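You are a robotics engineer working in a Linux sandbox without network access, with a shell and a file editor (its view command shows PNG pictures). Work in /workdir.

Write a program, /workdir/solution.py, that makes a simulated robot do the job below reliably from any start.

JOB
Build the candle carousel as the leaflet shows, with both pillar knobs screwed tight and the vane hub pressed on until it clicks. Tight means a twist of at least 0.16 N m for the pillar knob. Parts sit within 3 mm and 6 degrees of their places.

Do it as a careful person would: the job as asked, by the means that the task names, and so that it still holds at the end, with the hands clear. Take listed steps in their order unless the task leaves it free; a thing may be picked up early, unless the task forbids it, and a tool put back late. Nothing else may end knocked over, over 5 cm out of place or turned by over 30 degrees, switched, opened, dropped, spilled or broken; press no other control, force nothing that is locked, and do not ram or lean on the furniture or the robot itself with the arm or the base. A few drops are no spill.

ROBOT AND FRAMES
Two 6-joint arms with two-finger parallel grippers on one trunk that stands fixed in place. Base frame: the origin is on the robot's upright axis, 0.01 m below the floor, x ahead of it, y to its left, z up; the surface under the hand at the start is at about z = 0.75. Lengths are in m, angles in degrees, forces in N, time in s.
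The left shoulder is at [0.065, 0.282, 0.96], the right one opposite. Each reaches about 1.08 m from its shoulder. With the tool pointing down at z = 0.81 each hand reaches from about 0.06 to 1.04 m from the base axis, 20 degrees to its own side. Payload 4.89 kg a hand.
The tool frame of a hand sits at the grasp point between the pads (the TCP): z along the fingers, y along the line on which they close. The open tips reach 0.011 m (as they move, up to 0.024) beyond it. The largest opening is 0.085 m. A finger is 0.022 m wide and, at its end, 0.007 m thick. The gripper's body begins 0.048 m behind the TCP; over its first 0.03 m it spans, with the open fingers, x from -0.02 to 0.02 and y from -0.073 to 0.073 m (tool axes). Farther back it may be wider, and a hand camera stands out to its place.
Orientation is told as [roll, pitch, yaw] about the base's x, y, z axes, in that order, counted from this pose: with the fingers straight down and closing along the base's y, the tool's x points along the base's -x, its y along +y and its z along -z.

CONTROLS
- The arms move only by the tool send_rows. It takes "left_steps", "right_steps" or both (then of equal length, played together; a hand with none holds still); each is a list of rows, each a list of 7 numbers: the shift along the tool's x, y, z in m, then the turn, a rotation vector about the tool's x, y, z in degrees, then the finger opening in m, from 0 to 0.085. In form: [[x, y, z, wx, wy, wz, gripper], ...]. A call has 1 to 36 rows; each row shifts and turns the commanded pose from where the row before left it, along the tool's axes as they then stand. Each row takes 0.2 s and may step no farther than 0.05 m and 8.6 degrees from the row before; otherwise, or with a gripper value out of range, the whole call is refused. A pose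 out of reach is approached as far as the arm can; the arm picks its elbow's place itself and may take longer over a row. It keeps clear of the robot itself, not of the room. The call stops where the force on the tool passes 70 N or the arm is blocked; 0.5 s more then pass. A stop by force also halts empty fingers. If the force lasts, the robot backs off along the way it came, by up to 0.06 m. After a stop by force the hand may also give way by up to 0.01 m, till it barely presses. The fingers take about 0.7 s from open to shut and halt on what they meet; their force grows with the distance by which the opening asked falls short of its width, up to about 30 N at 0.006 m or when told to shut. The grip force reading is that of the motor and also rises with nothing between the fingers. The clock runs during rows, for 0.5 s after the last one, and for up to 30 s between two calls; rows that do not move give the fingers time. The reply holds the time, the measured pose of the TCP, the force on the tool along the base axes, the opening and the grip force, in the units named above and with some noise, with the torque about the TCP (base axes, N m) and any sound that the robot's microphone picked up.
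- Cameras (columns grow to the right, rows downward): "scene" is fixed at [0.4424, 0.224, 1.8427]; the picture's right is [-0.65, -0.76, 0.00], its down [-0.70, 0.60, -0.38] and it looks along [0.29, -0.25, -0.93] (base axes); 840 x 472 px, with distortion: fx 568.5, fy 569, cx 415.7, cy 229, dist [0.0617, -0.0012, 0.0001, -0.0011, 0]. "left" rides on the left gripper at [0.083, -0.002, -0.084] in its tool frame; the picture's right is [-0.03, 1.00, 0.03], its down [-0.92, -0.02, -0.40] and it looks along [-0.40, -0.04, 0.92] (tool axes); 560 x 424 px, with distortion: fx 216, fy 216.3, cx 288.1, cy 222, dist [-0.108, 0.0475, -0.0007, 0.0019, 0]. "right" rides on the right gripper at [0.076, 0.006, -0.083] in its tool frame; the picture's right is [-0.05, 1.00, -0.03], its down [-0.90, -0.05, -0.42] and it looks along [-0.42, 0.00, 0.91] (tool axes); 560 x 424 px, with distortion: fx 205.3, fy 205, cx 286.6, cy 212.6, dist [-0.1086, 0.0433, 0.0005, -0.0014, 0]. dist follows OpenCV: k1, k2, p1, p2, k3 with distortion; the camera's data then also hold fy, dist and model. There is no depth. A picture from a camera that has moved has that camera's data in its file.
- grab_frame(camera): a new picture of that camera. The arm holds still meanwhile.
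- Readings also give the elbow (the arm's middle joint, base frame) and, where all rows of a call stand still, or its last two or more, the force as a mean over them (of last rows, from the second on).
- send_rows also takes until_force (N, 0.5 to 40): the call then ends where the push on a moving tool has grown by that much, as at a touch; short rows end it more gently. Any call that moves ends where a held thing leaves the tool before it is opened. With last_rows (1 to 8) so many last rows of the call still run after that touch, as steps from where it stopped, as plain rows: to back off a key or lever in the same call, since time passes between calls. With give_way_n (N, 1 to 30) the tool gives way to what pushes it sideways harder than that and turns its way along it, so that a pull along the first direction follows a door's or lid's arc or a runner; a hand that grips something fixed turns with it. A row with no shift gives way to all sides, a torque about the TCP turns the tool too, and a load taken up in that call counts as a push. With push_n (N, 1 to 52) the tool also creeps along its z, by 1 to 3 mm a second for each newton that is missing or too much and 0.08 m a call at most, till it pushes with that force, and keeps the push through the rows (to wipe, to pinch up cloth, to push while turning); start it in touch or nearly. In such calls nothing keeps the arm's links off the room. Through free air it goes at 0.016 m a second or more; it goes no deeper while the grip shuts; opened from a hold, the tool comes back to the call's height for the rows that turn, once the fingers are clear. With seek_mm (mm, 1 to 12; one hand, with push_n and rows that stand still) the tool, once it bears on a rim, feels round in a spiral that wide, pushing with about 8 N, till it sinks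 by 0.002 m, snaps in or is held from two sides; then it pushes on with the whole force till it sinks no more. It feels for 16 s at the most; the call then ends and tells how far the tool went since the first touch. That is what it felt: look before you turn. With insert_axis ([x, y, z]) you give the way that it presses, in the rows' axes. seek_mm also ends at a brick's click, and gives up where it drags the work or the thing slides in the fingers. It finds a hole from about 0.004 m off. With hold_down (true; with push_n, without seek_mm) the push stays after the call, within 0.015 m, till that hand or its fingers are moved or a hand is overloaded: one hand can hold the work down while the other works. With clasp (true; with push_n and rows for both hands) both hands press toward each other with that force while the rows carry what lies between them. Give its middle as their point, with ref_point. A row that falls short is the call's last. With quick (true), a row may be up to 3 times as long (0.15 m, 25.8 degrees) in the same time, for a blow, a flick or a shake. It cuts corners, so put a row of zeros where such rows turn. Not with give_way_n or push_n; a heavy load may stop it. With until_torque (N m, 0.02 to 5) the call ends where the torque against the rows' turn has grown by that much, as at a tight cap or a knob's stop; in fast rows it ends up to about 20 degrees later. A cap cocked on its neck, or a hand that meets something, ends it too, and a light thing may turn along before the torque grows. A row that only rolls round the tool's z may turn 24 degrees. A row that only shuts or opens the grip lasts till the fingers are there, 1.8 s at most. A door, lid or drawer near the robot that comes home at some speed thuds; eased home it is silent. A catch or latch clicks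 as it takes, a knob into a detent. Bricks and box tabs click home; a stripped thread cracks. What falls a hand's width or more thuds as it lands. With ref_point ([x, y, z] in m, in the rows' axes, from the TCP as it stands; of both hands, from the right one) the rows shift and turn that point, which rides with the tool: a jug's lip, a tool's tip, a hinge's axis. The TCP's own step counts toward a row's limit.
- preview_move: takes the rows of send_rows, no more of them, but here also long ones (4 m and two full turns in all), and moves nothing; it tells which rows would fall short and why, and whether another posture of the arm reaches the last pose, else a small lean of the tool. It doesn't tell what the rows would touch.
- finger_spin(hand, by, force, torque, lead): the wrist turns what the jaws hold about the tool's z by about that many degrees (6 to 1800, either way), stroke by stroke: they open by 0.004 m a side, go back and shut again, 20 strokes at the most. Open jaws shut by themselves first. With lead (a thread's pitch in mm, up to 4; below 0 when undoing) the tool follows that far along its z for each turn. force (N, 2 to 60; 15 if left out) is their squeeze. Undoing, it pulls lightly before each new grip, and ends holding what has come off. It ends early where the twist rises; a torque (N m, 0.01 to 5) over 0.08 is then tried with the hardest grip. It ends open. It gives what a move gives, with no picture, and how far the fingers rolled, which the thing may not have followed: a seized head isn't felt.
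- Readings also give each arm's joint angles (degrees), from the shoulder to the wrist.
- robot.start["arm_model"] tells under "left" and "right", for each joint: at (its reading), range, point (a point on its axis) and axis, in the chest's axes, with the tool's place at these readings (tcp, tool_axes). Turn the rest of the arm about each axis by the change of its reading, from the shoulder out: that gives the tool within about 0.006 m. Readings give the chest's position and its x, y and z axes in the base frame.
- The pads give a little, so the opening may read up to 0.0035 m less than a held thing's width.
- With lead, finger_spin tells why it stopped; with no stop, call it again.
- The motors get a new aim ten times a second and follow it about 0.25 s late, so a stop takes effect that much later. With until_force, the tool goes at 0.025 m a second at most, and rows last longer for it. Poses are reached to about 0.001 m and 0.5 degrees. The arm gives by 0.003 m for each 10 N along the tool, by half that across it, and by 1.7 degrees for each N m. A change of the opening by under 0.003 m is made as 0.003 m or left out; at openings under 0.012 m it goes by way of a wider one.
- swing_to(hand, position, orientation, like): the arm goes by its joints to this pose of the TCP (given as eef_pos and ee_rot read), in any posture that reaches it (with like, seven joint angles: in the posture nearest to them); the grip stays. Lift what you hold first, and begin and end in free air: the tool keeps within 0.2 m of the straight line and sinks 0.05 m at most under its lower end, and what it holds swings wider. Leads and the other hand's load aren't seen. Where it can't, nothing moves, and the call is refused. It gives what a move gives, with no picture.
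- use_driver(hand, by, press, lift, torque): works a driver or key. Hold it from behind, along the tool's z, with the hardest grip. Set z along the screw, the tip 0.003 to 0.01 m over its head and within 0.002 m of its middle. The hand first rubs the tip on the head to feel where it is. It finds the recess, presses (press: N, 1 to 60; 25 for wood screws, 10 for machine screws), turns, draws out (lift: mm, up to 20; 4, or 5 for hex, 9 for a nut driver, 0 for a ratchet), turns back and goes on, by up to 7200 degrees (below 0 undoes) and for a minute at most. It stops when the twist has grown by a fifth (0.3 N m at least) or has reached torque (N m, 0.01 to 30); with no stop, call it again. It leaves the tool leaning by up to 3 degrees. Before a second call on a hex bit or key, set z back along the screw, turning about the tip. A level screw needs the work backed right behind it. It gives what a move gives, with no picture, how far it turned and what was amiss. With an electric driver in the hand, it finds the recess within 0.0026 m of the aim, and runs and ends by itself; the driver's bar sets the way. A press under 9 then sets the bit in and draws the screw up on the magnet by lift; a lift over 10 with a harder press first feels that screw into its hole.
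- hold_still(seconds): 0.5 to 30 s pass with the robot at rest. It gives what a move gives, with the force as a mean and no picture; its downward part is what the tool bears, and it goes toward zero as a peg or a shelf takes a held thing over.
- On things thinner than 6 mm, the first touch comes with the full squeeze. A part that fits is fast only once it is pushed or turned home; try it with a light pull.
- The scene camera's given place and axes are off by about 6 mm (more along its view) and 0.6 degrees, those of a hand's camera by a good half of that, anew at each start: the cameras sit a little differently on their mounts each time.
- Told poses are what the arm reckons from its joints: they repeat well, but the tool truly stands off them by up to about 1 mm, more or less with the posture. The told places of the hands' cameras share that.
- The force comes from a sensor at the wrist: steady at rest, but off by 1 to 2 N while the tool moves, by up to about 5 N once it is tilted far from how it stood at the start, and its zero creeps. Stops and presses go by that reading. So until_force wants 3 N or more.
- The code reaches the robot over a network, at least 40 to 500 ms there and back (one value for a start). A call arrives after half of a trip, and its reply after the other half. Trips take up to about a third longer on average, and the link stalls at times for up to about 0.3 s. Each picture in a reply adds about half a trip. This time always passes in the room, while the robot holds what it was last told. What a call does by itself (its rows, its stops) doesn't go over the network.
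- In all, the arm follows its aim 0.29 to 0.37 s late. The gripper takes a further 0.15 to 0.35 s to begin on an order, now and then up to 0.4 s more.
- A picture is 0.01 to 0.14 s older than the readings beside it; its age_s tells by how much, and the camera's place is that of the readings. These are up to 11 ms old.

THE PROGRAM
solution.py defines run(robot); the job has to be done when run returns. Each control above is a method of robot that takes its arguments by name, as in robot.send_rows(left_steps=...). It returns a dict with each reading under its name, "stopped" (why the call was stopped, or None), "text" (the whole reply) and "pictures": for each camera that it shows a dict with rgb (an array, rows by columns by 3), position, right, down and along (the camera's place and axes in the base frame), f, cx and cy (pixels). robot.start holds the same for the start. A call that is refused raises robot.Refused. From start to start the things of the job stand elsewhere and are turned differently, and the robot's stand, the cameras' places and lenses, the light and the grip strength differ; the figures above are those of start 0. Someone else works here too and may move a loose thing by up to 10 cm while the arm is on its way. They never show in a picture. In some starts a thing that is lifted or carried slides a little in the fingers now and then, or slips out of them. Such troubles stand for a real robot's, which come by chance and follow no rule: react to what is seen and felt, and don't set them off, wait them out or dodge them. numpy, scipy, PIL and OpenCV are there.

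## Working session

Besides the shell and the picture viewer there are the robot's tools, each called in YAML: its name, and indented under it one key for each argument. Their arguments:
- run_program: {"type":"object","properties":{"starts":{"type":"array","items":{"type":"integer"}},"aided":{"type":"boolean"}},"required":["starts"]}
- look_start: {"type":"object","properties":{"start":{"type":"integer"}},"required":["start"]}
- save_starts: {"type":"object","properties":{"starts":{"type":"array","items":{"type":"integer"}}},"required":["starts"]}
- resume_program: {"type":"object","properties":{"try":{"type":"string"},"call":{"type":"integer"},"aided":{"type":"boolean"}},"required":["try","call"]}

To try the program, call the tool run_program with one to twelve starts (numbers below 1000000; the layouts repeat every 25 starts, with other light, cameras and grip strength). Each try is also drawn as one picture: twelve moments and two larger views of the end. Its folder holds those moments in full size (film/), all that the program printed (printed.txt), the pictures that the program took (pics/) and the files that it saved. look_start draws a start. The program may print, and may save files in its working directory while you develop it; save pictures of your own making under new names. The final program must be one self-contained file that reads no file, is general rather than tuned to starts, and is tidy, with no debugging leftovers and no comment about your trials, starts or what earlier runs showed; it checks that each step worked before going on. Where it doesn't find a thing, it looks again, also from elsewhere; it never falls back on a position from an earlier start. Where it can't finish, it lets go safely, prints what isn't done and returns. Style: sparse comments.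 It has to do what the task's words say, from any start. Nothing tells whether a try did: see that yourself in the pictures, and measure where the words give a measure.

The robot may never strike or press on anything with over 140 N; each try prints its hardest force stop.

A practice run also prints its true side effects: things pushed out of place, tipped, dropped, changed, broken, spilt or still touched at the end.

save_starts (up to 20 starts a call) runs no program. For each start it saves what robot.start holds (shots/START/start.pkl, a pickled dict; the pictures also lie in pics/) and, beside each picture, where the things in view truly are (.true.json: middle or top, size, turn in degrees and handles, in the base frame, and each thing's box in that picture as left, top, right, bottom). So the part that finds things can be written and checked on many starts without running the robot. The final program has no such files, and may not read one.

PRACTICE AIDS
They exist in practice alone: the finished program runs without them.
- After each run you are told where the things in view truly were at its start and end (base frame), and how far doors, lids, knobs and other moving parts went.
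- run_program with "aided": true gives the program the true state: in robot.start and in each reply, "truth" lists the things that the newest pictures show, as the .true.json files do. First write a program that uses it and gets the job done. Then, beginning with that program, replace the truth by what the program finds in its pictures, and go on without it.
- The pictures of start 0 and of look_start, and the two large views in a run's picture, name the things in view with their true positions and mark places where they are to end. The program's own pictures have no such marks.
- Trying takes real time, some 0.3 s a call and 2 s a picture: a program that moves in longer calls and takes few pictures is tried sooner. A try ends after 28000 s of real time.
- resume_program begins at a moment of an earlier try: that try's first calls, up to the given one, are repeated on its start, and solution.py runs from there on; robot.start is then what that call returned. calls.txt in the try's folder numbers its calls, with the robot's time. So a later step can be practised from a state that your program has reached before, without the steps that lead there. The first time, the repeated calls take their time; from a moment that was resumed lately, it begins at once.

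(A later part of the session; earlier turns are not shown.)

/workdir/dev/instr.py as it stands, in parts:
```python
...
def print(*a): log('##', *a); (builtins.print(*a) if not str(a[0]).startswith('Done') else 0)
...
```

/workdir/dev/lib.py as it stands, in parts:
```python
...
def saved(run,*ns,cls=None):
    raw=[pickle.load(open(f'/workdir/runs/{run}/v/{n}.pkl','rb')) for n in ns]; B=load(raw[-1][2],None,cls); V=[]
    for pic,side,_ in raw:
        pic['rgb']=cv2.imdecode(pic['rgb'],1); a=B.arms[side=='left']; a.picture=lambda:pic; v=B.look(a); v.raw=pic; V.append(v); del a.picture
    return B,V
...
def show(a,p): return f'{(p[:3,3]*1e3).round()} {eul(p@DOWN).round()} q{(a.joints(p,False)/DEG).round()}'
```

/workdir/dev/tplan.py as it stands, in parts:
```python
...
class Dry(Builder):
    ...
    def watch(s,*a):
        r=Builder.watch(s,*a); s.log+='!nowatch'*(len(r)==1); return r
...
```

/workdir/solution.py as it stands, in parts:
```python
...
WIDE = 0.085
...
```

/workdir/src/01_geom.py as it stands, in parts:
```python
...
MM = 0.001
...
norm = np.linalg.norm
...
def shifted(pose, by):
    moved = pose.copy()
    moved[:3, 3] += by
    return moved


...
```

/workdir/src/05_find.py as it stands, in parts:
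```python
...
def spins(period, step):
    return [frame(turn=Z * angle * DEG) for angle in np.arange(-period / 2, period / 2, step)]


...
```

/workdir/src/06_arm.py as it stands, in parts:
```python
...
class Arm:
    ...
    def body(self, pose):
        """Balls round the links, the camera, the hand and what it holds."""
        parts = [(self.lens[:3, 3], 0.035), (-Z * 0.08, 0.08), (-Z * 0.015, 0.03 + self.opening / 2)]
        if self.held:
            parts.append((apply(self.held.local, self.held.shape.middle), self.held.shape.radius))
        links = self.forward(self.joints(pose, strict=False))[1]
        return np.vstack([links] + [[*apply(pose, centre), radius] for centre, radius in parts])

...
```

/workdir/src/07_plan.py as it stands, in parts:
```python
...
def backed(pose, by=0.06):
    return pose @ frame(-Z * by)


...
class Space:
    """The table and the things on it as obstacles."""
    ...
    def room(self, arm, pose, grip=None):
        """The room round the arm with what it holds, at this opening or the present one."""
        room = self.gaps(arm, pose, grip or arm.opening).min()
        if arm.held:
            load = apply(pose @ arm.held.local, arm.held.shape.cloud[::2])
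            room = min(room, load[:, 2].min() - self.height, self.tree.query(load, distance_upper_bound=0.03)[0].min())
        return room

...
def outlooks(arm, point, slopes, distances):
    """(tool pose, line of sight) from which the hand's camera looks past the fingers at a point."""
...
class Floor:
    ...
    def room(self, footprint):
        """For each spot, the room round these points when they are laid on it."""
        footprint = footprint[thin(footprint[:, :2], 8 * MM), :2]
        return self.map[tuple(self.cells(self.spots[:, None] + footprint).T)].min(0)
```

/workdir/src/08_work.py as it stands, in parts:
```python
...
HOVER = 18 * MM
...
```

```bash
cd /workdir/dev && cat tplan.py && cat > t7.py <<'EOF'
from lib import *
B,V=saved('030_start114',499)
r,l=B.arms
print('right',show(r,r.aim)); print('left',show(l,l.aim), l.opening)
space=B.space()
print('room left',space.room(l,l.aim), 'apart', (lambda own,balls:(cdist(own[:, :3], balls[:, :3]) - own[:, 3:] - balls[:, 3]).min())(l.body(l.aim),r.body(r.aim)))
oroute=Space.route
def route(s,arm,goal,*a):
    x=oroute(s,arm,goal,*a); print('route',show(arm,goal),bool(x)); return x
Space.route=route
B.drive=lambda *a:None
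pose=shifted(r.aim,-Z*(HOVER+4.5*MM)); then=[pose,backed(pose)]+[pose@s for s in spins(360,30)]
goal=pose@r.held.local
print(len(B.watch(r,goal[:3,3]+Z*4.5*MM,then)))
balls = np.vstack([r.body(p) for p in [r.aim, *then]])
C=list(outlooks(l,goal[:3,3],(8, 18, 28, 40, 55), (0.17, 0.21, 0.26, 0.33)))
print(len(C))
for p,s in C:
    own=l.body(p); d=(cdist(own[:, :3], balls[:, :3]) - own[:, 3:] - balls[:, 3]).min()
    print(show(l,p), round(norm(s),2), 'apart %.3f room %.3f'%(d, space.room(l,p,WIDE)))
EOF
python3 t7.py
```

```text
exec(open('lib.py').read())
import io,contextlib,traceback
class Fake:
    class Refused(Exception): pass
    def __init__(s,V):
        s.P={h:tool_pose((.55,y,1.05)) for h,y in(('right',-.45),('left',.45))}; s.g={h:.085 for h in s.P}; s.t=0; s.B=None
        s.br={'right':inverse(V[0].tool)@V[0].told,'left':inverse(V[8].tool)@V[8].told}; s.V=V; s.start=s.reply(); s.pics=0
    def reply(s,stop=None):
        r=dict(stopped=stop,text='heard: snap',t=s.t)
        for h,P in s.P.items():
            r.update({h+'_eef_pos':P[:3,3],h+'_ee_rot':Rotation.from_matrix((P@inverse(DOWN))[:3,:3]).as_euler('xyz',degrees=True),h+'_wrist_force':[0,0,0],h+'_ft_torque':[0,0,0],h+'_opening':s.g[h]})
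        return r
    def send_rows(s,**k):
        for h in s.P:
            for r in k.get(h+'_steps',[]):
                assert norm(r[:3])<=.05 and norm(r[3:6])<=8.6,r
                s.P[h]=s.P[h]@frame(r[:3],np.radians(r[3:6])); s.g[h]=r[6] or s.width; s.t+=max(.2,norm(r[:3])/.025*('until_force' in k))
        s.t+=.9; return s.reply()
    def finger_spin(s,**k): s.t+=140; return s.reply('torque asked')
    def grab_frame(s,camera):
        s.pics+=1; d=asdict(s.V[0]); P=s.P[camera]@s.br[camera]; d.update(position=P[:3,3],right=P[:3,0],down=P[:3,1],along=P[:3,2]); return dict(pictures={camera:d})
class Dry(Builder):
    def survey(s):
        s.scene=s.S; s.main=min(s.arms,key=lambda a:norm(s.the('turntable').place-a.root)); s.table=np.vstack([apply(t.pose,t.shape.cloud) if t.kind in TOPS else t.middle for t in s.S.things if t.kind!='leaflet'])[:,:2]
    def audit(s,v): pass
    def locate(s,*a): pass
    def find_lost(s):
        for t in s.scene.things: t.lost=False
    def confirm(s,*a): return True
    def measure(s,v,b,t=None): return [1]*5
    def pick(s,m):
        s.robot.width=m.grasp.width; s.log+=f' {m.thing.kind[:3]}{m.arm.side[0].upper()}{lean(m.thing.pose@m.hold@DOWN)/DEG:.0f}/{m.cost:.1f}'; Builder.pick(s,m)
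    def set_down(s,a,g): s.log+='v'+(f'({norm(g[:3,3]-s.b0)*100:.0f}cm)' if a.held.kind=='base' else f'({norm(g[:3,3]-a.held.place)*100:.0f}cm)' if a.held.kind=='rack' else ''); Builder.set_down(s,a,g)
    def turn_rotor(s,r,a): s.log+=f' TW{a/DEG:.0f}'; Builder.turn_rotor(s,r,a)
    def watch(s,*a):
        r=Builder.watch(s,*a); s.log+='!nowatch'*(len(r)==1); return r
def one(n):
    M,V,S=world(n); R=Fake(V); B=Dry(R); B.S=S; B.log=''; B.b0=S.all('base')[0].place.copy(); t0=time.process_time(); o=io.StringIO()
    try:
        with contextlib.redirect_stdout(o): B.build(); B.withdraw()
        e='OK'
    except Unfinished as x: e='FAIL '+str(x)
    except Exception: e=traceback.format_exc()[-900:]
    tr=collections.Counter(l for l in o.getvalue().split('\n') if l.startswith('Try'))
    return f'{n} {e} cpu{time.process_time()-t0:.0f} t{R.t:.0f} p{R.pics}{B.log} {dict(tr) or ""}'
if __name__=='__main__':
    ns=[int(a) for a in sys.argv[1:]] or SV
    if len(ns)==1:
        import cProfile,pstats
        p=cProfile.Profile(); print(p.runcall(one,ns[0])); pstats.Stats(p).strip_dirs().sort_stats('cumtime').print_stats(r'0\d_',22)
    else:
        import multiprocessing as mp
        for s in mp.get_context('fork').Pool(2).imap(one,ns): print(s,flush=True)
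right [761.  41. 946.] [-0. -0. 18.] q[24. 53. 42. 95. 90.  6.]
left [ 572.  -28. 1013.] [  0. -67.   0.] q[ 43.  31. 110. 201. 129.  20.] 0.0851
room left 0.025 apart 0.029198992031815474
route [783. 175. 866.] [ 0. 74. 80.] q[-9. 55. 66. 72. 25. 39.] False
route [692. 158. 866.] [  0.  74. 120.] q[ -8.  51. 113. 216.  27. 145.] False
route [620. 158. 881.] [ -0.  74. 140.] q[ -3.  48. 129. 245.  49. 165.] False
route [790. 215. 850.] [ 0. 84. 80.] q[-12.  64.  52.  42.  23.  14.] False
route [792. 221. 881.] [ 0. 74. 80.] q[-12.  55.  61.  64.  27.  34.] False
route [668. 199. 881.] [  0.  74. 120.] q[-14.  46. 120. 210.  23. 137.] False
1
293
[707.  42. 963.] [  0. -67.   0.] q[ 28.  41. 103. 208. 116.  12.] 0.17 apart -0.076 room 0.025
[667.  42. 969.] [  0. -67.   0.] q[ 30.  37. 108. 210. 118.  13.] 0.21 apart -0.057 room 0.025
[618.  42. 976.] [  0. -67.   0.] q[ 33.  34. 115. 211. 120.  14.] 0.26 apart -0.021 room 0.025
[549.  42. 985.] [  0. -67.   0.] q[ 38.  29. 122. 212. 125.  17.] 0.33 apart 0.044 room 0.025
[719.  42. 971.] [  0. -57.   0.] q[ 27.  36. 101. 190. 112.  15.] 0.17 apart -0.093 room 0.025
[681.  42. 984.] [  0. -57.   0.] q[ 28.  31. 106. 191. 114.  16.] 0.21 apart -0.078 room 0.025
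[633.  42. 999.] [  0. -57.   0.] q[ 31.  26. 111. 191. 116.  18.] 0.26 apart -0.042 room 0.025
[ 567.   42. 1021.] [  0. -57.   0.] q[ 35.  19. 118. 189. 119.  21.] 0.33 apart 0.024 room 0.025
[511.  40. 898.] [  0.  74. 180.] q[  42.   46.  123.  238.  130. -166.] 0.33 apart 0.110 room 0.025
[732.  42. 977.] [  0. -47.   0.] q[ 25.  33.  96. 173. 108.  18.] 0.17 apart -0.109 room 0.025
[697.  42. 996.] [  0. -47.   0.] q[ 26.  28. 100. 172. 109.  19.] 0.21 apart -0.091 room 0.025
[ 652.   42. 1020.] [  0. -47.   0.] q[ 29.  22. 105. 171. 110.  20.] 0.26 apart -0.059 room 0.025
[ 591.   42. 1053.] [  0. -47.   0.] q[ 32.  14. 110. 167. 113.  23.] 0.33 apart 0.002 room 0.025
[656.  40. 867.] [  0.  64. 180.] q[  31.   48.  109.  217.  117. -165.] 0.17 apart 0.012 room 0.025
[620.  40. 885.] [  0.  64. 180.] q[  33.   44.  114.  217.  119. -164.] 0.21 apart 0.036 room 0.025
[576.  40. 909.] [  0.  64. 180.] q[  36.   39.  119.  217.  122. -162.] 0.26 apart 0.048 room 0.025
[515.  40. 942.] [  0.  64. 180.] q[  41.   31.  126.  214.  126. -159.] 0.33 apart 0.087 room 0.025
[749.  42. 982.] [  0. -35.   0.] q[ 23.  33.  87. 152. 103.  19.] 0.17 apart -0.129 room 0.025
[ 718.   42. 1007.] [  0. -35.   0.] q[ 24.  28.  90. 151. 104.  20.] 0.21 apart -0.100 room 0.025
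[ 680.   42. 1040.] [  0. -35.   0.] q[ 26.  22.  94. 148. 104.  21.] 0.26 apart -0.073 room 0.025
[ 626.   42. 1085.] [  0. -35.   0.] q[ 28.  14.  97. 143. 106.  23.] 0.33 apart -0.046 room 0.025
[651.  40. 889.] [  0.  52. 180.] q[  29.   38.  110.  196.  113. -161.] 0.17 apart -0.014 room 0.025
[621.  40. 915.] [  0.  52. 180.] q[  31.   33.  114.  194.  114. -160.] 0.21 apart 0.010 room 0.025
[582.  40. 947.] [  0.  52. 180.] q[  33.   26.  118.  191.  116. -158.] 0.26 apart 0.020 room 0.025
[529.  40. 992.] [  0.  52. 180.] q[  37.   17.  122.  185.  119. -155.] 0.33 apart 0.061 room 0.025
[770.  42. 982.] [  0. -20.   0.] q[ 21.  37.  72. 127.  97.  19.] 0.17 apart -0.144 room 0.025
[ 747.   42. 1015.] [  0. -20.   0.] q[ 21.  33.  73. 125.  97.  20.] 0.21 apart -0.133 room 0.025
[ 719.   42. 1056.] [  0. -20.   0.] q[ 22.  28.  75. 121.  97.  21.] 0.26 apart -0.105 room 0.025
[ 679.   42. 1113.] [  0. -20.   0.] q[ 23.  22.  75. 115.  98.  22.] 0.33 apart -0.084 room 0.025
[652.  40. 918.] [  0.  37. 180.] q[  27.   29.  105.  168.  106. -158.] 0.17 apart -0.036 room 0.025
[629.  40. 951.] [  0.  37. 180.] q[  28.   24.  107.  165.  107. -157.] 0.21 apart -0.025 room 0.025
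[601.  40. 992.] [  0.  37. 180.] q[  30.   18.  108.  160.  107. -155.] 0.26 apart -0.013 room 0.025
[ 561.   40. 1049.] [  0.  37. 180.] q[  32.   10.  109.  152.  109. -153.] 0.33 apart 0.004 room 0.025
[710.  23. 963.] [ -0. -67.  20.] q[ 35.  45.  91. 190. 139.  29.] 0.17 apart -0.076 room 0.025
[673.  10. 969.] [ -0. -67.  20.] q[ 38.  43.  94. 188. 141.  32.] 0.21 apart -0.060 room 0.025
[721.  27. 971.] [  0. -57.  20.] q[ 33.  40.  90. 173. 132.  36.] 0.17 apart -0.092 room 0.025
[685.  14. 984.] [  0. -57.  20.] q[ 36.  37.  93. 171. 134.  38.] 0.21 apart -0.083 room 0.025
[641.  -2. 999.] [  0. -57.  20.] q[ 39.  33.  96. 167. 136.  42.] 0.26 apart -0.046 room 0.025
[ 578.  -25. 1021.] [  0. -57.  20.] q[ 45.  28.  99. 161. 139.  49.] 0.33 apart -0.034 room 0.025
[733.  32. 977.] [  0. -47.  20.] q[ 30.  37.  87. 158. 124.  39.] 0.17 apart -0.109 room 0.025
[700.  20. 996.] [  0. -47.  20.] q[ 32.  33.  89. 155. 125.  42.] 0.21 apart -0.101 room 0.025
[ 659.    5. 1020.] [  0. -47.  20.] q[ 36.  29.  92. 152. 127.  45.] 0.26 apart -0.066 room 0.025
[ 601.  -16. 1053.] [  0. -47.  20.] q[ 41.  24.  93. 145. 130.  50.] 0.33 apart -0.015 room 0.025
[662.   4. 867.] [   0.   64. -160.] q[  39.   51.   95.  193.  140. -144.] 0.17 apart 0.009 room 0.025
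[749.  38. 982.] [ -0. -35.  20.] q[ 27.  36.  80. 141. 115.  41.] 0.17 apart -0.129 room 0.025
[ 720.   27. 1007.] [ -0. -35.  20.] q[ 29.  32.  81. 138. 115.  43.] 0.21 apart -0.105 room 0.025
[ 684.   14. 1040.] [ -0. -35.  20.] q[ 31.  28.  83. 134. 116.  45.] 0.26 apart -0.087 room 0.025
[ 634.   -4. 1085.] [ -0. -35.  20.] q[ 35.  23.  83. 128. 118.  49.] 0.33 apart -0.076 room 0.025
[658.   3. 889.] [   0.   52. -160.] q[  37.   42.   97.  174.  131. -137.] 0.17 apart -0.018 room 0.025
[629.  -8. 915.] [   0.   52. -160.] q[  39.   38.   99.  170.  133. -134.] 0.21 apart 0.007 room 0.025
[593. -21. 947.] [   0.   52. -160.] q[  42.   33.  100.  164.  134. -130.] 0.26 apart 0.018 room 0.025
[543. -39. 992.] [   0.   52. -160.] q[  47.   27.  101.  155.  137. -124.] 0.33 apart -0.045 room 0.025
[770.  45. 982.] [  0. -20.  20.] q[ 22.  38.  68. 121. 103.  40.] 0.17 apart -0.144 room 0.025
[ 748.   37. 1015.] [  0. -20.  20.] q[ 23.  35.  68. 118. 104.  42.] 0.21 apart -0.133 room 0.025
[ 721.   27. 1056.] [  0. -20.  20.] q[ 25.  32.  68. 114. 104.  43.] 0.26 apart -0.105 room 0.025
[ 683.   14. 1113.] [  0. -20.  20.] q[ 27.  27.  66. 107. 105.  46.] 0.33 apart -0.117 room 0.025
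[659.   3. 918.] [   0.   37. -160.] q[  34.   35.   93.  152.  119. -133.] 0.17 apart -0.050 room 0.025
[638.  -5. 951.] [   0.   37. -160.] q[  35.   31.   93.  148.  120. -131.] 0.21 apart -0.028 room 0.025
[611. -15. 992.] [   0.   37. -160.] q[  37.   26.   93.  142.  120. -129.] 0.26 apart -0.028 room 0.025
[ 573.  -28. 1049.] [   0.   37. -160.] q[  41.   21.   91.  133.  122. -125.] 0.33 apart -0.024 room 0.025
[738.  23. 977.] [ -0. -47.  40.] q[ 33.  42.  73. 132. 134.  66.] 0.17 apart -0.109 room 0.024
[711.   0. 996.] [ -0. -47.  40.] q[ 36.  40.  73. 128. 135.  69.] 0.21 apart -0.093 room 0.025
[ 677.  -28. 1020.] [ -0. -47.  40.] q[ 39.  38.  72. 121. 136.  74.] 0.26 apart -0.061 room 0.025
[ 630.  -68. 1053.] [ -0. -47.  40.] q[ 44.  36.  68. 111. 137.  81.] 0.33 apart -0.058 room 0.025
[751.  34. 982.] [ -0. -35.  40.] q[ 29.  40.  69. 123. 122.  65.] 0.17 apart -0.129 room 0.025
[ 727.   14. 1007.] [ -0. -35.  40.] q[ 31.  38.  68. 119. 123.  67.] 0.21 apart -0.100 room 0.025
[ 698.  -10. 1040.] [ -0. -35.  40.] q[ 34.  36.  66. 113. 123.  71.] 0.26 apart -0.071 room 0.025
[ 657.  -45. 1085.] [ -0. -35.  40.] q[ 38.  34.  62. 105. 124.  76.] 0.33 apart -0.063 room 0.025
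[677. -30. 889.] [   0.   52. -140.] q[  40.   48.   78.  138.  141. -106.] 0.17 apart -0.016 room 0.025
[654. -50. 915.] [   0.   52. -140.] q[  43.   45.   77.  132.  141. -102.] 0.21 apart 0.008 room 0.025
[625. -75. 947.] [   0.   52. -140.] q[ 45.  43.  75. 124. 142. -97.] 0.26 apart -0.007 room 0.025
[ 584. -109.  992.] [   0.   52. -140.] q[ 50.  40.  71. 112. 142. -91.] 0.33 apart -0.048 room 0.025
[768.  48. 982.] [  0. -20.  40.] q[ 23.  41.  62. 112. 108.  62.] 0.17 apart -0.144 room 0.025
[ 750.   33. 1015.] [  0. -20.  40.] q[ 25.  39.  60. 108. 108.  64.] 0.21 apart -0.133 room 0.025
[ 728.   15. 1056.] [  0. -20.  40.] q[ 27.  37.  57. 102. 108.  66.] 0.26 apart -0.105 room 0.025
[ 697.  -11. 1113.] [  0. -20.  40.] q[ 30.  36.  51.  94. 109.  69.] 0.33 apart -0.118 room 0.025
[678. -30. 918.] [   0.   37. -140.] q[  37.   42.   76.  128.  126. -107.] 0.17 apart -0.035 room 0.025
[661. -44. 951.] [   0.   37. -140.] q[  38.   40.   74.  122.  126. -104.] 0.21 apart -0.040 room 0.025
[639. -63. 992.] [   0.   37. -140.] q[  41.   38.   71.  116.  126. -102.] 0.26 apart -0.052 room 0.025
[ 608.  -89. 1049.] [   0.   37. -140.] q[ 44.  35.  65. 105. 127. -98.] 0.33 apart -0.056 room 0.025
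[745.  16. 977.] [  0. -47.  60.] q[ 34.  50.  53.  99. 137.  95.] 0.17 apart -0.109 room 0.025
[728. -14. 996.] [  0. -47.  60.] q[ 36.  50.  48.  92. 137.  99.] 0.21 apart -0.092 room 0.025
[ 706.  -52. 1020.] [  0. -47.  60.] q[ 39.  52.  40.  83. 136. 103.] 0.26 apart -0.084 room 0.025
[ 675. -106. 1053.] [  0. -47.  60.] q[ 43.  59.  22.  67. 135. 109.] 0.33 apart -0.079 room 0.025
[754.  31. 982.] [  0. -35.  60.] q[ 30.  47.  54. 101. 125.  90.] 0.17 apart -0.129 room 0.025
[ 739.    4. 1007.] [  0. -35.  60.] q[ 32.  47.  49.  95. 125.  92.] 0.21 apart -0.101 room 0.025
[ 719.  -29. 1040.] [  0. -35.  60.] q[ 35.  48.  42.  87. 125.  96.] 0.26 apart -0.076 room 0.025
[ 693.  -75. 1085.] [  0. -35.  60.] q[ 38.  53.  26.  73. 125. 100.] 0.33 apart -0.092 room 0.025
[707. -54. 889.] [   0.   52. -120.] q[ 40.  59.  49.  95. 141. -74.] 0.17 apart -0.014 room 0.014
[691. -81. 915.] [   0.   52. -120.] q[ 42.  59.  43.  88. 140. -71.] 0.21 apart -0.008 room 0.025
[ 672. -114.  947.] [   0.   52. -120.] q[ 45.  62.  34.  77. 140. -67.] 0.26 apart -0.032 room 0.025
[765.  50. 982.] [  0. -20.  60.] q[ 24.  45.  54. 101. 110.  84.] 0.17 apart -0.144 room 0.025
[ 753.   30. 1015.] [  0. -20.  60.] q[ 26.  44.  49.  95. 110.  85.] 0.21 apart -0.134 room 0.025
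[ 739.    5. 1056.] [  0. -20.  60.] q[ 28.  45.  42.  88. 110.  88.] 0.26 apart -0.105 room 0.025
[ 719.  -30. 1113.] [  0. -20.  60.] q[ 31.  48.  27.  75. 110.  91.] 0.33 apart -0.111 room 0.025
[707. -53. 918.] [   0.   37. -120.] q[ 37.  53.  51.  99. 127. -81.] 0.17 apart -0.054 room 0.024
[696. -73. 951.] [   0.   37. -120.] q[ 39.  53.  46.  93. 127. -79.] 0.21 apart -0.089 room 0.025
[681. -98. 992.] [   0.   37. -120.] q[ 40.  54.  37.  84. 126. -77.] 0.26 apart -0.092 room 0.025
[ 661. -133. 1049.] [   0.   37. -120.] q[ 43.  61.  16.  67. 126. -74.] 0.33 apart -0.063 room 0.025
[755.  13. 977.] [  0. -47.  80.] q[ 32.  67.  14.  59. 133. 121.] 0.17 apart -0.110 room 0.025
[758.  29. 982.] [  0. -35.  80.] q[ 29.  57.  32.  76. 123. 113.] 0.17 apart -0.130 room 0.025
[ 752.   -1. 1007.] [  0. -35.  80.] q[ 31.  63.  16.  65. 122. 115.] 0.21 apart -0.101 room 0.025
[761.  51. 982.] [  0. -20.  80.] q[ 24.  49.  44.  88. 109. 105.] 0.17 apart -0.144 room 0.025
[ 757.   28. 1015.] [  0. -20.  80.] q[ 25.  51.  36.  81. 109. 106.] 0.21 apart -0.134 room 0.025
[ 752.   -0. 1056.] [  0. -20.  80.] q[ 27.  56.  19.  69. 109. 108.] 0.26 apart -0.105 room 0.025
[758.  50. 982.] [  0. -20. 100.] q[ 23.  54.  34.  76. 107. 125.] 0.17 apart -0.144 room 0.025
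[ 762.   28. 1015.] [  0. -20. 100.] q[ 25.  60.  16.  65. 106. 126.] 0.21 apart -0.134 room 0.025
[755.  49. 982.] [  0. -20. 120.] q[ 22.  59.  22.  65. 102. 144.] 0.17 apart -0.144 room 0.025
[751.  40. 982.] [  0. -20. 180.] q[  17.   61.   17.   59.   84. -164.] 0.17 apart -0.143 room 0.025
[752.  37. 982.] [   0.  -20. -160.] q[  16.   56.   29.   68.   78. -146.] 0.17 apart -0.143 room 0.025
[770.  48. 982.] [   0.  -35. -140.] q[  10.   62.   19.   57.   64. -135.] 0.17 apart -0.130 room 0.025
[754.  34. 982.] [   0.  -20. -140.] q[  14.   50.   40.   78.   74. -127.] 0.17 apart -0.143 room 0.025
< truncated lines 177-202 >
...-0.093 room 0.025
[775. 119. 984.] [   0.  -57. -100.] q[  -3.   41.   68.   91.   35. -112.] 0.21 apart -0.083 room 0.025
[784. 166. 999.] [   0.  -57. -100.] q[  -6.   41.   65.   83.   36. -118.] 0.26 apart -0.046 room 0.025
[ 795.  232. 1021.] [   0.  -57. -100.] q[ -11.   42.   58.   72.   38. -125.] 0.33 apart 0.021 room 0.025
[777. 137. 849.] [ 0. 74. 80.] q[-6. 55. 68. 80. 23. 44.] 0.17 apart 0.026 room 0.025
[783. 175. 861.] [ 0. 74. 80.] q[-9. 55. 66. 72. 25. 39.] 0.21 apart 0.051 room 0.025
[792. 221. 877.] [ 0. 74. 80.] q[-12.  56.  61.  64.  27.  34.] 0.26 apart 0.069 room 0.025
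[803. 287. 898.] [ 0. 74. 80.] q[-17.  57.  54.  53.  31.  29.] 0.33 apart 0.108 room 0.025
[767.  69. 977.] [   0.  -47. -100.] q[   3.   41.   68.  102.   43. -100.] 0.17 apart -0.110 room 0.025
[773. 104. 996.] [   0.  -47. -100.] q[   1.   39.   67.   96.   44. -104.] 0.21 apart -0.100 room 0.025
[ 780.  147. 1020.] [   0.  -47. -100.] q[  -3.   39.   64.   89.   44. -108.] 0.26 apart -0.064 room 0.025
[ 791.  208. 1053.] [   0.  -47. -100.] q[  -7.   39.   58.   79.   46. -115.] 0.33 apart 0.006 room 0.025
[778. 144. 867.] [ 0. 64. 80.] q[-6. 50. 72. 94. 30. 58.] 0.17 apart 0.008 room 0.025
[784. 179. 885.] [ 0. 64. 80.] q[-8. 50. 70. 87. 31. 53.] 0.21 apart 0.034 room 0.025
[792. 223. 909.] [ 0. 64. 80.] q[-11.  49.  66.  78.  33.  48.] 0.26 apart 0.046 room 0.025
[802. 283. 942.] [ 0. 64. 80.] q[-16.  50.  58.  66.  36.  43.] 0.33 apart 0.084 room 0.025
[764.  52. 982.] [   0.  -35. -100.] q[  7.  40.  65. 103.  55. -93.] 0.17 apart -0.130 room 0.025
[ 769.   83. 1007.] [   0.  -35. -100.] q[  5.  39.  63.  99.  55. -96.] 0.21 apart -0.101 room 0.025
[ 776.  120. 1040.] [   0.  -35. -100.] q[  2.  37.  60.  92.  55. -99.] 0.26 apart -0.067 room 0.025
[ 785.  173. 1085.] [   0.  -35. -100.] q[  -2.   37.   54.   82.   56. -104.] 0.33 apart -0.006 room 0.025
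[779. 149. 889.] [ 0. 52. 80.] q[ -4.  46.  73. 102.  40.  68.] 0.17 apart -0.019 room 0.025
[784. 179. 915.] [ 0. 52. 80.] q[-6. 44. 71. 95. 41. 65.] 0.21 apart 0.007 room 0.025
[791. 217. 947.] [ 0. 52. 80.] q[-9. 43. 67. 88. 42. 61.] 0.26 apart 0.017 room 0.025
[800. 269. 992.] [ 0. 52. 80.] q[-13.  43.  60.  76.  43.  56.] 0.33 apart 0.058 room 0.025
[760.  31. 982.] [   0.  -20. -100.] q[ 13.  41.  59. 102.  70. -86.] 0.17 apart -0.144 room 0.025
[ 764.   54. 1015.] [   0.  -20. -100.] q[ 12.  40.  57.  97.  70. -88.] 0.21 apart -0.134 room 0.025
[ 769.   82. 1056.] [   0.  -20. -100.] q[  9.  38.  53.  91.  70. -91.] 0.26 apart -0.105 room 0.025
[ 776.  121. 1113.] [   0.  -20. -100.] q[  6.  38.  45.  82.  70. -94.] 0.33 apart -0.045 room 0.025
[779. 148. 918.] [-0. 37. 80.] q[ -0.  42.  71. 105.  54.  77.] 0.17 apart -0.038 room 0.025
[783. 170. 951.] [-0. 37. 80.] q[ -2.  40.  69. 100.  54.  75.] 0.21 apart -0.029 room 0.025
[787. 199. 992.] [-0. 37. 80.] q[-4. 39. 65. 93. 54. 72.] 0.26 apart -0.017 room 0.025
[ 794.  238. 1049.] [-0. 37. 80.] q[-7. 38. 57. 82. 55. 69.] 0.33 apart 0.031 room 0.025
[752.  94. 963.] [  0. -67. -80.] q[ -2.  38.  94. 150.  24. -71.] 0.17 apart -0.077 room 0.025
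[745. 133. 969.] [  0. -67. -80.] q[ -6.  35.  96. 141.  23. -80.] 0.21 apart -0.058 room 0.025
[737. 182. 976.] [  0. -67. -80.] q[-10.  32.  98. 129.  23. -91.] 0.26 apart -0.022 room 0.025
[725. 250. 985.] [  0. -67. -80.] q[ -17.   28.   98.  110.   24. -107.] 0.33 apart 0.042 room 0.025
[754.  82. 971.] [  0. -57. -80.] q[  0.  35.  91. 141.  34. -71.] 0.17 apart -0.093 room 0.025
[748. 120. 984.] [  0. -57. -80.] q[ -3.  32.  93. 135.  34. -77.] 0.21 apart -0.080 room 0.025
[739. 166. 999.] [  0. -57. -80.] q[ -7.  28.  94. 127.  33. -85.] 0.26 apart -0.044 room 0.025
[ 728.  232. 1021.] [  0. -57. -80.] q[-13.  24.  94. 113.  33. -96.] 0.33 apart 0.023 room 0.025
[757.  69. 977.] [  0. -47. -80.] q[  4.  34.  86. 134.  45. -70.] 0.17 apart -0.110 room 0.025
[750. 104. 996.] [  0. -47. -80.] q[  1.  31.  87. 129.  44. -75.] 0.21 apart -0.094 room 0.025
[ 743.  148. 1020.] [  0. -47. -80.] q[ -3.  27.  88. 123.  43. -80.] 0.26 apart -0.061 room 0.025
[ 732.  208. 1053.] [  0. -47. -80.] q[ -9.  22.  88. 112.  43. -88.] 0.33 apart 0.008 room 0.025
[742. 144. 867.] [  0.  64. 100.] q[ -6.  43.  99. 149.  26.  98.] 0.17 apart 0.010 room 0.025
[735. 179. 885.] [  0.  64. 100.] q[-10.  39. 100. 140.  26.  91.] 0.21 apart 0.035 room 0.025
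[728. 222. 909.] [  0.  64. 100.] q[-14.  35. 101. 128.  26.  81.] 0.26 apart 0.047 room 0.025
[717. 283. 942.] [  0.  64. 100.] q[-20.  30.  99. 111.  28.  69.] 0.33 apart 0.085 room 0.025
[760.  53. 982.] [  0. -35. -80.] q[  8.  35.  78. 125.  57. -68.] 0.17 apart -0.130 room 0.025
[ 754.   83. 1007.] [  0. -35. -80.] q[  6.  31.  79. 121.  56. -71.] 0.21 apart -0.101 room 0.025
[ 748.  121. 1040.] [  0. -35. -80.] q[  2.  27.  79. 116.  56. -75.] 0.26 apart -0.065 room 0.025
[ 738.  173. 1085.] [  0. -35. -80.] q[ -2.  23.  78. 107.  55. -80.] 0.33 apart -0.006 room 0.025
[741. 148. 889.] [  0.  52. 100.] q[ -4.  37.  97. 141.  38.  99.] 0.17 apart -0.017 room 0.025
[735. 179. 915.] [  0.  52. 100.] q[ -7.  33.  97. 134.  38.  94.] 0.21 apart 0.008 room 0.025
[729. 216. 947.] [  0.  52. 100.] q[-11.  29.  97. 126.  38.  89.] 0.26 apart 0.018 room 0.025
[719. 269. 992.] [  0.  52. 100.] q[-16.  24.  96. 112.  38.  81.] 0.33 apart 0.059 room 0.025
[763.  31. 982.] [ -0. -20. -80.] q[ 14.  38.  66. 113.  72. -65.] 0.17 apart -0.144 room 0.025
[ 759.   54. 1015.] [ -0. -20. -80.] q[ 12.  35.  66. 109.  72. -67.] 0.21 apart -0.134 room 0.025
[ 754.   82. 1056.] [ -0. -20. -80.] q[ 10.  32.  65. 104.  71. -69.] 0.26 apart -0.105 room 0.025
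[ 747.  122. 1113.] [ -0. -20. -80.] q[  7.  28.  62.  97.  71. -72.] 0.33 apart -0.045 room 0.025
[741. 147. 918.] [  0.  37. 100.] q[ -0.  33.  91. 131.  54. 102.] 0.17 apart -0.035 room 0.025
[737. 170. 951.] [  0.  37. 100.] q[ -2.  29.  91. 126.  53.  99.] 0.21 apart -0.027 room 0.025
[732. 198. 992.] [  0.  37. 100.] q[ -5.  25.  90. 119.  53.  96.] 0.26 apart -0.016 room 0.025
[ 725.  238. 1049.] [  0.  37. 100.] q[ -9.  21.  86. 108.  53.  92.] 0.33 apart 0.033 room 0.025
[735.  88. 963.] [ -0. -67. -60.] q[  1.  38. 104. 193.  38. -34.] 0.17 apart -0.077 room 0.025
[715. 122. 969.] [ -0. -67. -60.] q[ -3.  35. 110. 191.  35. -38.] 0.21 apart -0.057 room 0.025
[690. 165. 976.] [ -0. -67. -60.] q[ -8.  30. 116. 187.  31. -44.] 0.26 apart -0.021 room 0.025
[655. 225. 985.] [ -0. -67. -60.] q[-16.  22. 124. 176.  27. -57.] 0.33 apart 0.044 room 0.025
[716. 116. 833.] [  0.  84. 120.] q[ -4.  66.  97. 239.  27. 168.] 0.17 apart 0.031 room -0.066
[696. 150. 838.] [  0.  84. 120.] q[ -8.  64. 102. 240.  23. 165.] 0.21 apart 0.058 room -0.059
[741.  78. 971.] [  0. -57. -60.] q[  3.  33. 102. 175.  45. -40.] 0.17 apart -0.093 room 0.025
[722. 110. 984.] [  0. -57. -60.] q[ -0.  29. 106. 173.  43. -43.] 0.21 apart -0.078 room 0.025
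[698. 152. 999.] [  0. -57. -60.] q[ -4.  23. 112. 168.  41. -49.] 0.26 apart -0.043 room 0.025
[ 664.  209. 1021.] [  0. -57. -60.] q[-11.  14. 118. 158.  37. -58.] 0.33 apart 0.024 room 0.025
[711. 125. 849.] [  0.  74. 120.] q[ -4.  55. 107. 218.  30. 150.] 0.17 apart 0.026 room 0.010
[692. 158. 861.] [  0.  74. 120.] q[ -8.  51. 113. 216.  27. 145.] 0.21 apart 0.051 room 0.025
[668. 199. 877.] [  0.  74. 120.] q[-14.  46. 120. 211.  23. 137.] 0.26 apart 0.072 room 0.025
[747.  66. 977.] [  0. -47. -60.] q[  6.  31.  96. 159.  54. -43.] 0.17 apart -0.110 room 0.025
[729.  97. 996.] [  0. -47. -60.] q[  4.  26. 100. 157.  52. -46.] 0.21 apart -0.091 room 0.025
[ 707.  135. 1020.] [  0. -47. -60.] q[ -0.  20. 104. 152.  51. -50.] 0.26 apart -0.059 room 0.025
[ 676.  189. 1053.] [  0. -47. -60.] q[ -6.  12. 109. 144.  48. -57.] 0.33 apart 0.009 room 0.025
[707. 131. 867.] [  0.  64. 120.] q[ -4.  44. 111. 198.  36. 139.] 0.17 apart 0.012 room 0.025
[690. 162. 885.] [  0.  64. 120.] q[ -7.  40. 116. 195.  34. 134.] 0.21 apart 0.036 room 0.025
[668. 200. 909.] [  0.  64. 120.] q[-12.  33. 122. 187.  31. 127.] 0.26 apart 0.048 room 0.025
[637. 254. 942.] [  0.  64. 120.] q[-19.  22. 128. 171.  28. 113.] 0.33 apart 0.087 room 0.025
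[756.  52. 982.] [  0. -35. -60.] q[ 10.  32.  86. 142.  64. -44.] 0.17 apart -0.130 room 0.025
[ 740.   78. 1007.] [  0. -35. -60.] q[  8.  27.  89. 140.  63. -46.] 0.21 apart -0.101 room 0.025
[ 721.  111. 1040.] [  0. -35. -60.] q[  5.  21.  92. 135.  62. -49.] 0.26 apart -0.063 room 0.025
[ 694.  158. 1085.] [  0. -35. -60.] q[  1.  14.  95. 128.  60. -54.] 0.33 apart -0.006 room 0.025
[705. 135. 889.] [  0.  52. 120.] q[ -1.  35. 111. 177.  46. 131.] 0.17 apart -0.014 room 0.025
[690. 162. 915.] [  0.  52. 120.] q[ -4.  29. 115. 173.  45. 128.] 0.21 apart 0.009 room 0.025
[671. 195. 947.] [  0.  52. 120.] q[ -8.  22. 118. 165.  43. 123.] 0.26 apart 0.020 room 0.025
[644. 241. 992.] [  0.  52. 120.] q[-14.  12. 121. 152.  41. 115.] 0.33 apart 0.060 room 0.025
[766.  33. 982.] [ -0. -20. -60.] q[ 15.  36.  71. 122.  76. -43.] 0.17 apart -0.144 room 0.025
[ 755.   53. 1015.] [ -0. -20. -60.] q[ 14.  33.  72. 119.  76. -45.] 0.21 apart -0.134 room 0.025
[ 741.   78. 1056.] [ -0. -20. -60.] q[ 12.  28.  73. 115.  75. -46.] 0.26 apart -0.105 room 0.025
[ 720.  112. 1113.] [ -0. -20. -60.] q[  9.  22.  73. 108.  75. -49.] 0.33 apart -0.045 room 0.025
[706. 134. 918.] [  0.  37. 120.] q[  3.  28. 105. 154.  60. 129.] 0.17 apart -0.033 room 0.025
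[694. 154. 951.] [  0.  37. 120.] q[  1.  23. 106. 150.  59. 127.] 0.21 apart -0.025 room 0.025
[680. 179. 992.] [  0.  37. 120.] q[ -2.  17. 107. 143.  58. 124.] 0.26 apart -0.014 room 0.025
[ 660.  214. 1049.] [  0.  37. 120.] q[ -6.   9. 106. 132.  57. 119.] 0.33 apart 0.034 room 0.025
[720.  76. 963.] [ -0. -67. -40.] q[  8.  37. 110. 211.  60. -14.] 0.17 apart -0.076 room 0.025
[690. 102. 969.] [ -0. -67. -40.] q[  5.  33. 117. 213.  58. -15.] 0.21 apart -0.060 room 0.025
[652. 133. 976.] [ -0. -67. -40.] q[  1.  28. 125. 215.  55. -17.] 0.26 apart -0.024 room 0.025
[599. 178. 985.] [ -0. -67. -40.] q[ -6.  21. 136. 216.  49. -22.] 0.33 apart 0.041 room 0.025
[729.  68. 971.] [  0. -57. -40.] q[  9.  32. 107. 192.  65. -18.] 0.17 apart -0.093 room 0.025
[700.  93. 984.] [  0. -57. -40.] q[  7.  27. 113. 193.  63. -19.] 0.21 apart -0.083 room 0.025
[664. 123. 999.] [  0. -57. -40.] q[  4.  21. 120. 192.  61. -22.] 0.26 apart -0.046 room 0.025
[ 613.  166. 1021.] [  0. -57. -40.] q[ -2.  10. 130. 189.  56. -26.] 0.33 apart 0.022 room 0.025
[656. 127. 861.] [ -0.  74. 140.] q[  1.  52. 120. 242.  53. 168.] 0.21 apart 0.052 room 0.008
[620. 158. 877.] [ -0.  74. 140.] q[ -3.  48. 129. 246.  49. 165.] 0.26 apart 0.070 room 0.025
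[569. 201. 898.] [ -0.  74. 140.] q[-11.  44. 140. 249.  41. 161.] 0.33 apart 0.108 room 0.025
[739.  60. 977.] [  0. -47. -40.] q[ 11.  30. 101. 174.  70. -20.] 0.17 apart -0.109 room 0.025
[712.  83. 996.] [  0. -47. -40.] q[ 10.  24. 106. 173.  68. -22.] 0.21 apart -0.101 room 0.025
[ 678.  111. 1020.] [  0. -47. -40.] q[  7.  17. 112. 171.  67. -24.] 0.26 apart -0.063 room 0.025
[ 631.  151. 1053.] [  0. -47. -40.] q[  3.   7. 119. 166.  64. -27.] 0.33 apart 0.007 room 0.025
[680. 108. 867.] [  0.  64. 140.] q[  5.  45. 118. 222.  59. 163.] 0.17 apart 0.009 room 0.025
[653. 130. 885.] [  0.  64. 140.] q[  2.  40. 124. 223.  57. 161.] 0.21 apart 0.034 room 0.025
[619. 159. 909.] [  0.  64. 140.] q[ -2.  34. 132. 223.  53. 159.] 0.26 apart 0.046 room 0.025
[572. 198. 942.] [  0.  64. 140.] q[ -9.  24. 142. 219.  47. 153.] 0.33 apart 0.085 room 0.025
[752.  49. 982.] [  0. -35. -40.] q[ 14.  30.  90. 153.  75. -22.] 0.17 apart -0.130 room 0.025
[ 729.   69. 1007.] [  0. -35. -40.] q[ 12.  25.  94. 151.  75. -23.] 0.21 apart -0.101 room 0.025
[ 699.   94. 1040.] [  0. -35. -40.] q[ 11.  18.  99. 148.  74. -25.] 0.26 apart -0.066 room 0.025
[ 658.  128. 1085.] [  0. -35. -40.] q[  8.   9. 103. 143.  72. -27.] 0.33 apart -0.005 room 0.025
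[676. 110. 889.] [  0.  52. 140.] q[  6.  34. 118. 199.  64. 158.] 0.17 apart -0.018 room 0.025
[653. 130. 915.] [  0.  52. 140.] q[  4.  28. 123. 197.  63. 156.] 0.21 apart 0.007 room 0.025
[623. 155. 947.] [  0.  52. 140.] q[  1.  20. 129. 193.  60. 154.] 0.26 apart 0.017 room 0.025
[582. 189. 992.] [  0.  52. 140.] q[ -4.   7. 135. 185.  57. 149.] 0.33 apart 0.058 room 0.025
[769.  35. 982.] [  0. -20. -40.] q[ 17.  36.  73. 127.  82. -22.] 0.17 apart -0.144 room 0.025
[ 751.   50. 1015.] [  0. -20. -40.] q[ 16.  31.  76. 125.  82. -23.] 0.21 apart -0.134 room 0.025
[ 729.   68. 1056.] [  0. -20. -40.] q[ 15.  26.  77. 122.  82. -24.] 0.26 apart -0.105 room 0.025
[ 698.   94. 1113.] [  0. -20. -40.] q[ 13.  19.  79. 116.  81. -25.] 0.33 apart -0.044 room 0.025
[677. 110. 918.] [  0.  37. 140.] q[  9.  25. 112. 170.  72. 154.] 0.17 apart -0.037 room 0.025
[659. 125. 951.] [  0.  37. 140.] q[  8.  20. 114. 166.  71. 153.] 0.21 apart -0.028 room 0.025
[638. 143. 992.] [  0.  37. 140.] q[  6.  12. 116. 160.  70. 152.] 0.26 apart -0.017 room 0.025
[ 607.  169. 1049.] [  0.  37. 140.] q[  3.   2. 117. 151.  69. 149.] 0.33 apart 0.032 room 0.025
[711.  60. 963.] [  0. -67. -20.] q[ 18.  38. 110. 215.  88.  -1.] 0.17 apart -0.076 room 0.025
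[673.  74. 969.] [  0. -67. -20.] q[ 18.  34. 117. 218.  88.  -1.] 0.21 apart -0.058 room 0.025
[627.  91. 976.] [  0. -67. -20.] q[ 18.  29. 125. 221.  88.  -1.] 0.26 apart -0.022 room 0.025
[562. 114. 985.] [  0. -67. -20.] q[ 17.  23. 136. 225.  87.  -1.] 0.33 apart 0.043 room 0.025
[722.  56. 971.] [  0. -57. -20.] q[ 18.  33. 107. 196.  88.  -1.] 0.17 apart -0.093 room 0.025
[686.  69. 984.] [  0. -57. -20.] q[ 18.  28. 113. 198.  88.  -1.] 0.21 apart -0.080 room 0.025
[641.  85. 999.] [  0. -57. -20.] q[ 18.  22. 120. 199.  88.  -1.] 0.26 apart -0.044 room 0.025
[ 579.  108. 1021.] [  0. -57. -20.] q[ 17.  12. 130. 199.  88.  -1.] 0.33 apart 0.023 room 0.025
[734.  52. 977.] [  0. -47. -20.] q[ 18.  30. 101. 178.  89.  -1.] 0.17 apart -0.109 room 0.025
[701.  64. 996.] [  0. -47. -20.] q[ 18.  25. 106. 178.  89.  -1.] 0.21 apart -0.094 room 0.025
[ 659.   79. 1020.] [  0. -47. -20.] q[ 18.  18. 112. 177.  88.  -1.] 0.26 apart -0.061 room 0.025
[ 601.  100. 1053.] [  0. -47. -20.] q[ 18.   7. 120. 174.  88.  -2.] 0.33 apart 0.008 room 0.025
[750.  46. 982.] [  0. -35. -20.] q[ 18.  31.  91. 156.  89.  -1.] 0.17 apart -0.129 room 0.025
[ 721.   56. 1007.] [  0. -35. -20.] q[ 18.  25.  95. 155.  89.  -1.] 0.21 apart -0.101 room 0.025
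[ 685.   69. 1040.] [  0. -35. -20.] q[ 18.  19.  99. 153.  89.  -2.] 0.26 apart -0.064 room 0.025
[ 635.   88. 1085.] [  0. -35. -20.] q[ 18.   9. 104. 148.  89.  -2.] 0.33 apart -0.009 room 0.025
[770.  38. 982.] [ -0. -20. -20.] q[ 19.  36.  74. 129.  89.  -1.] 0.17 apart -0.144 room 0.025
[ 749.   46. 1015.] [ -0. -20. -20.] q[ 18.  31.  76. 127.  89.  -1.] 0.21 apart -0.134 room 0.025
[ 722.   56. 1056.] [ -0. -20. -20.] q[ 18.  26.  78. 124.  89.  -1.] 0.26 apart -0.105 room 0.025
[ 684.   70. 1113.] [ -0. -20. -20.] q[ 18.  19.  79. 118.  89.  -2.] 0.33 apart -0.053 room 0.025
```

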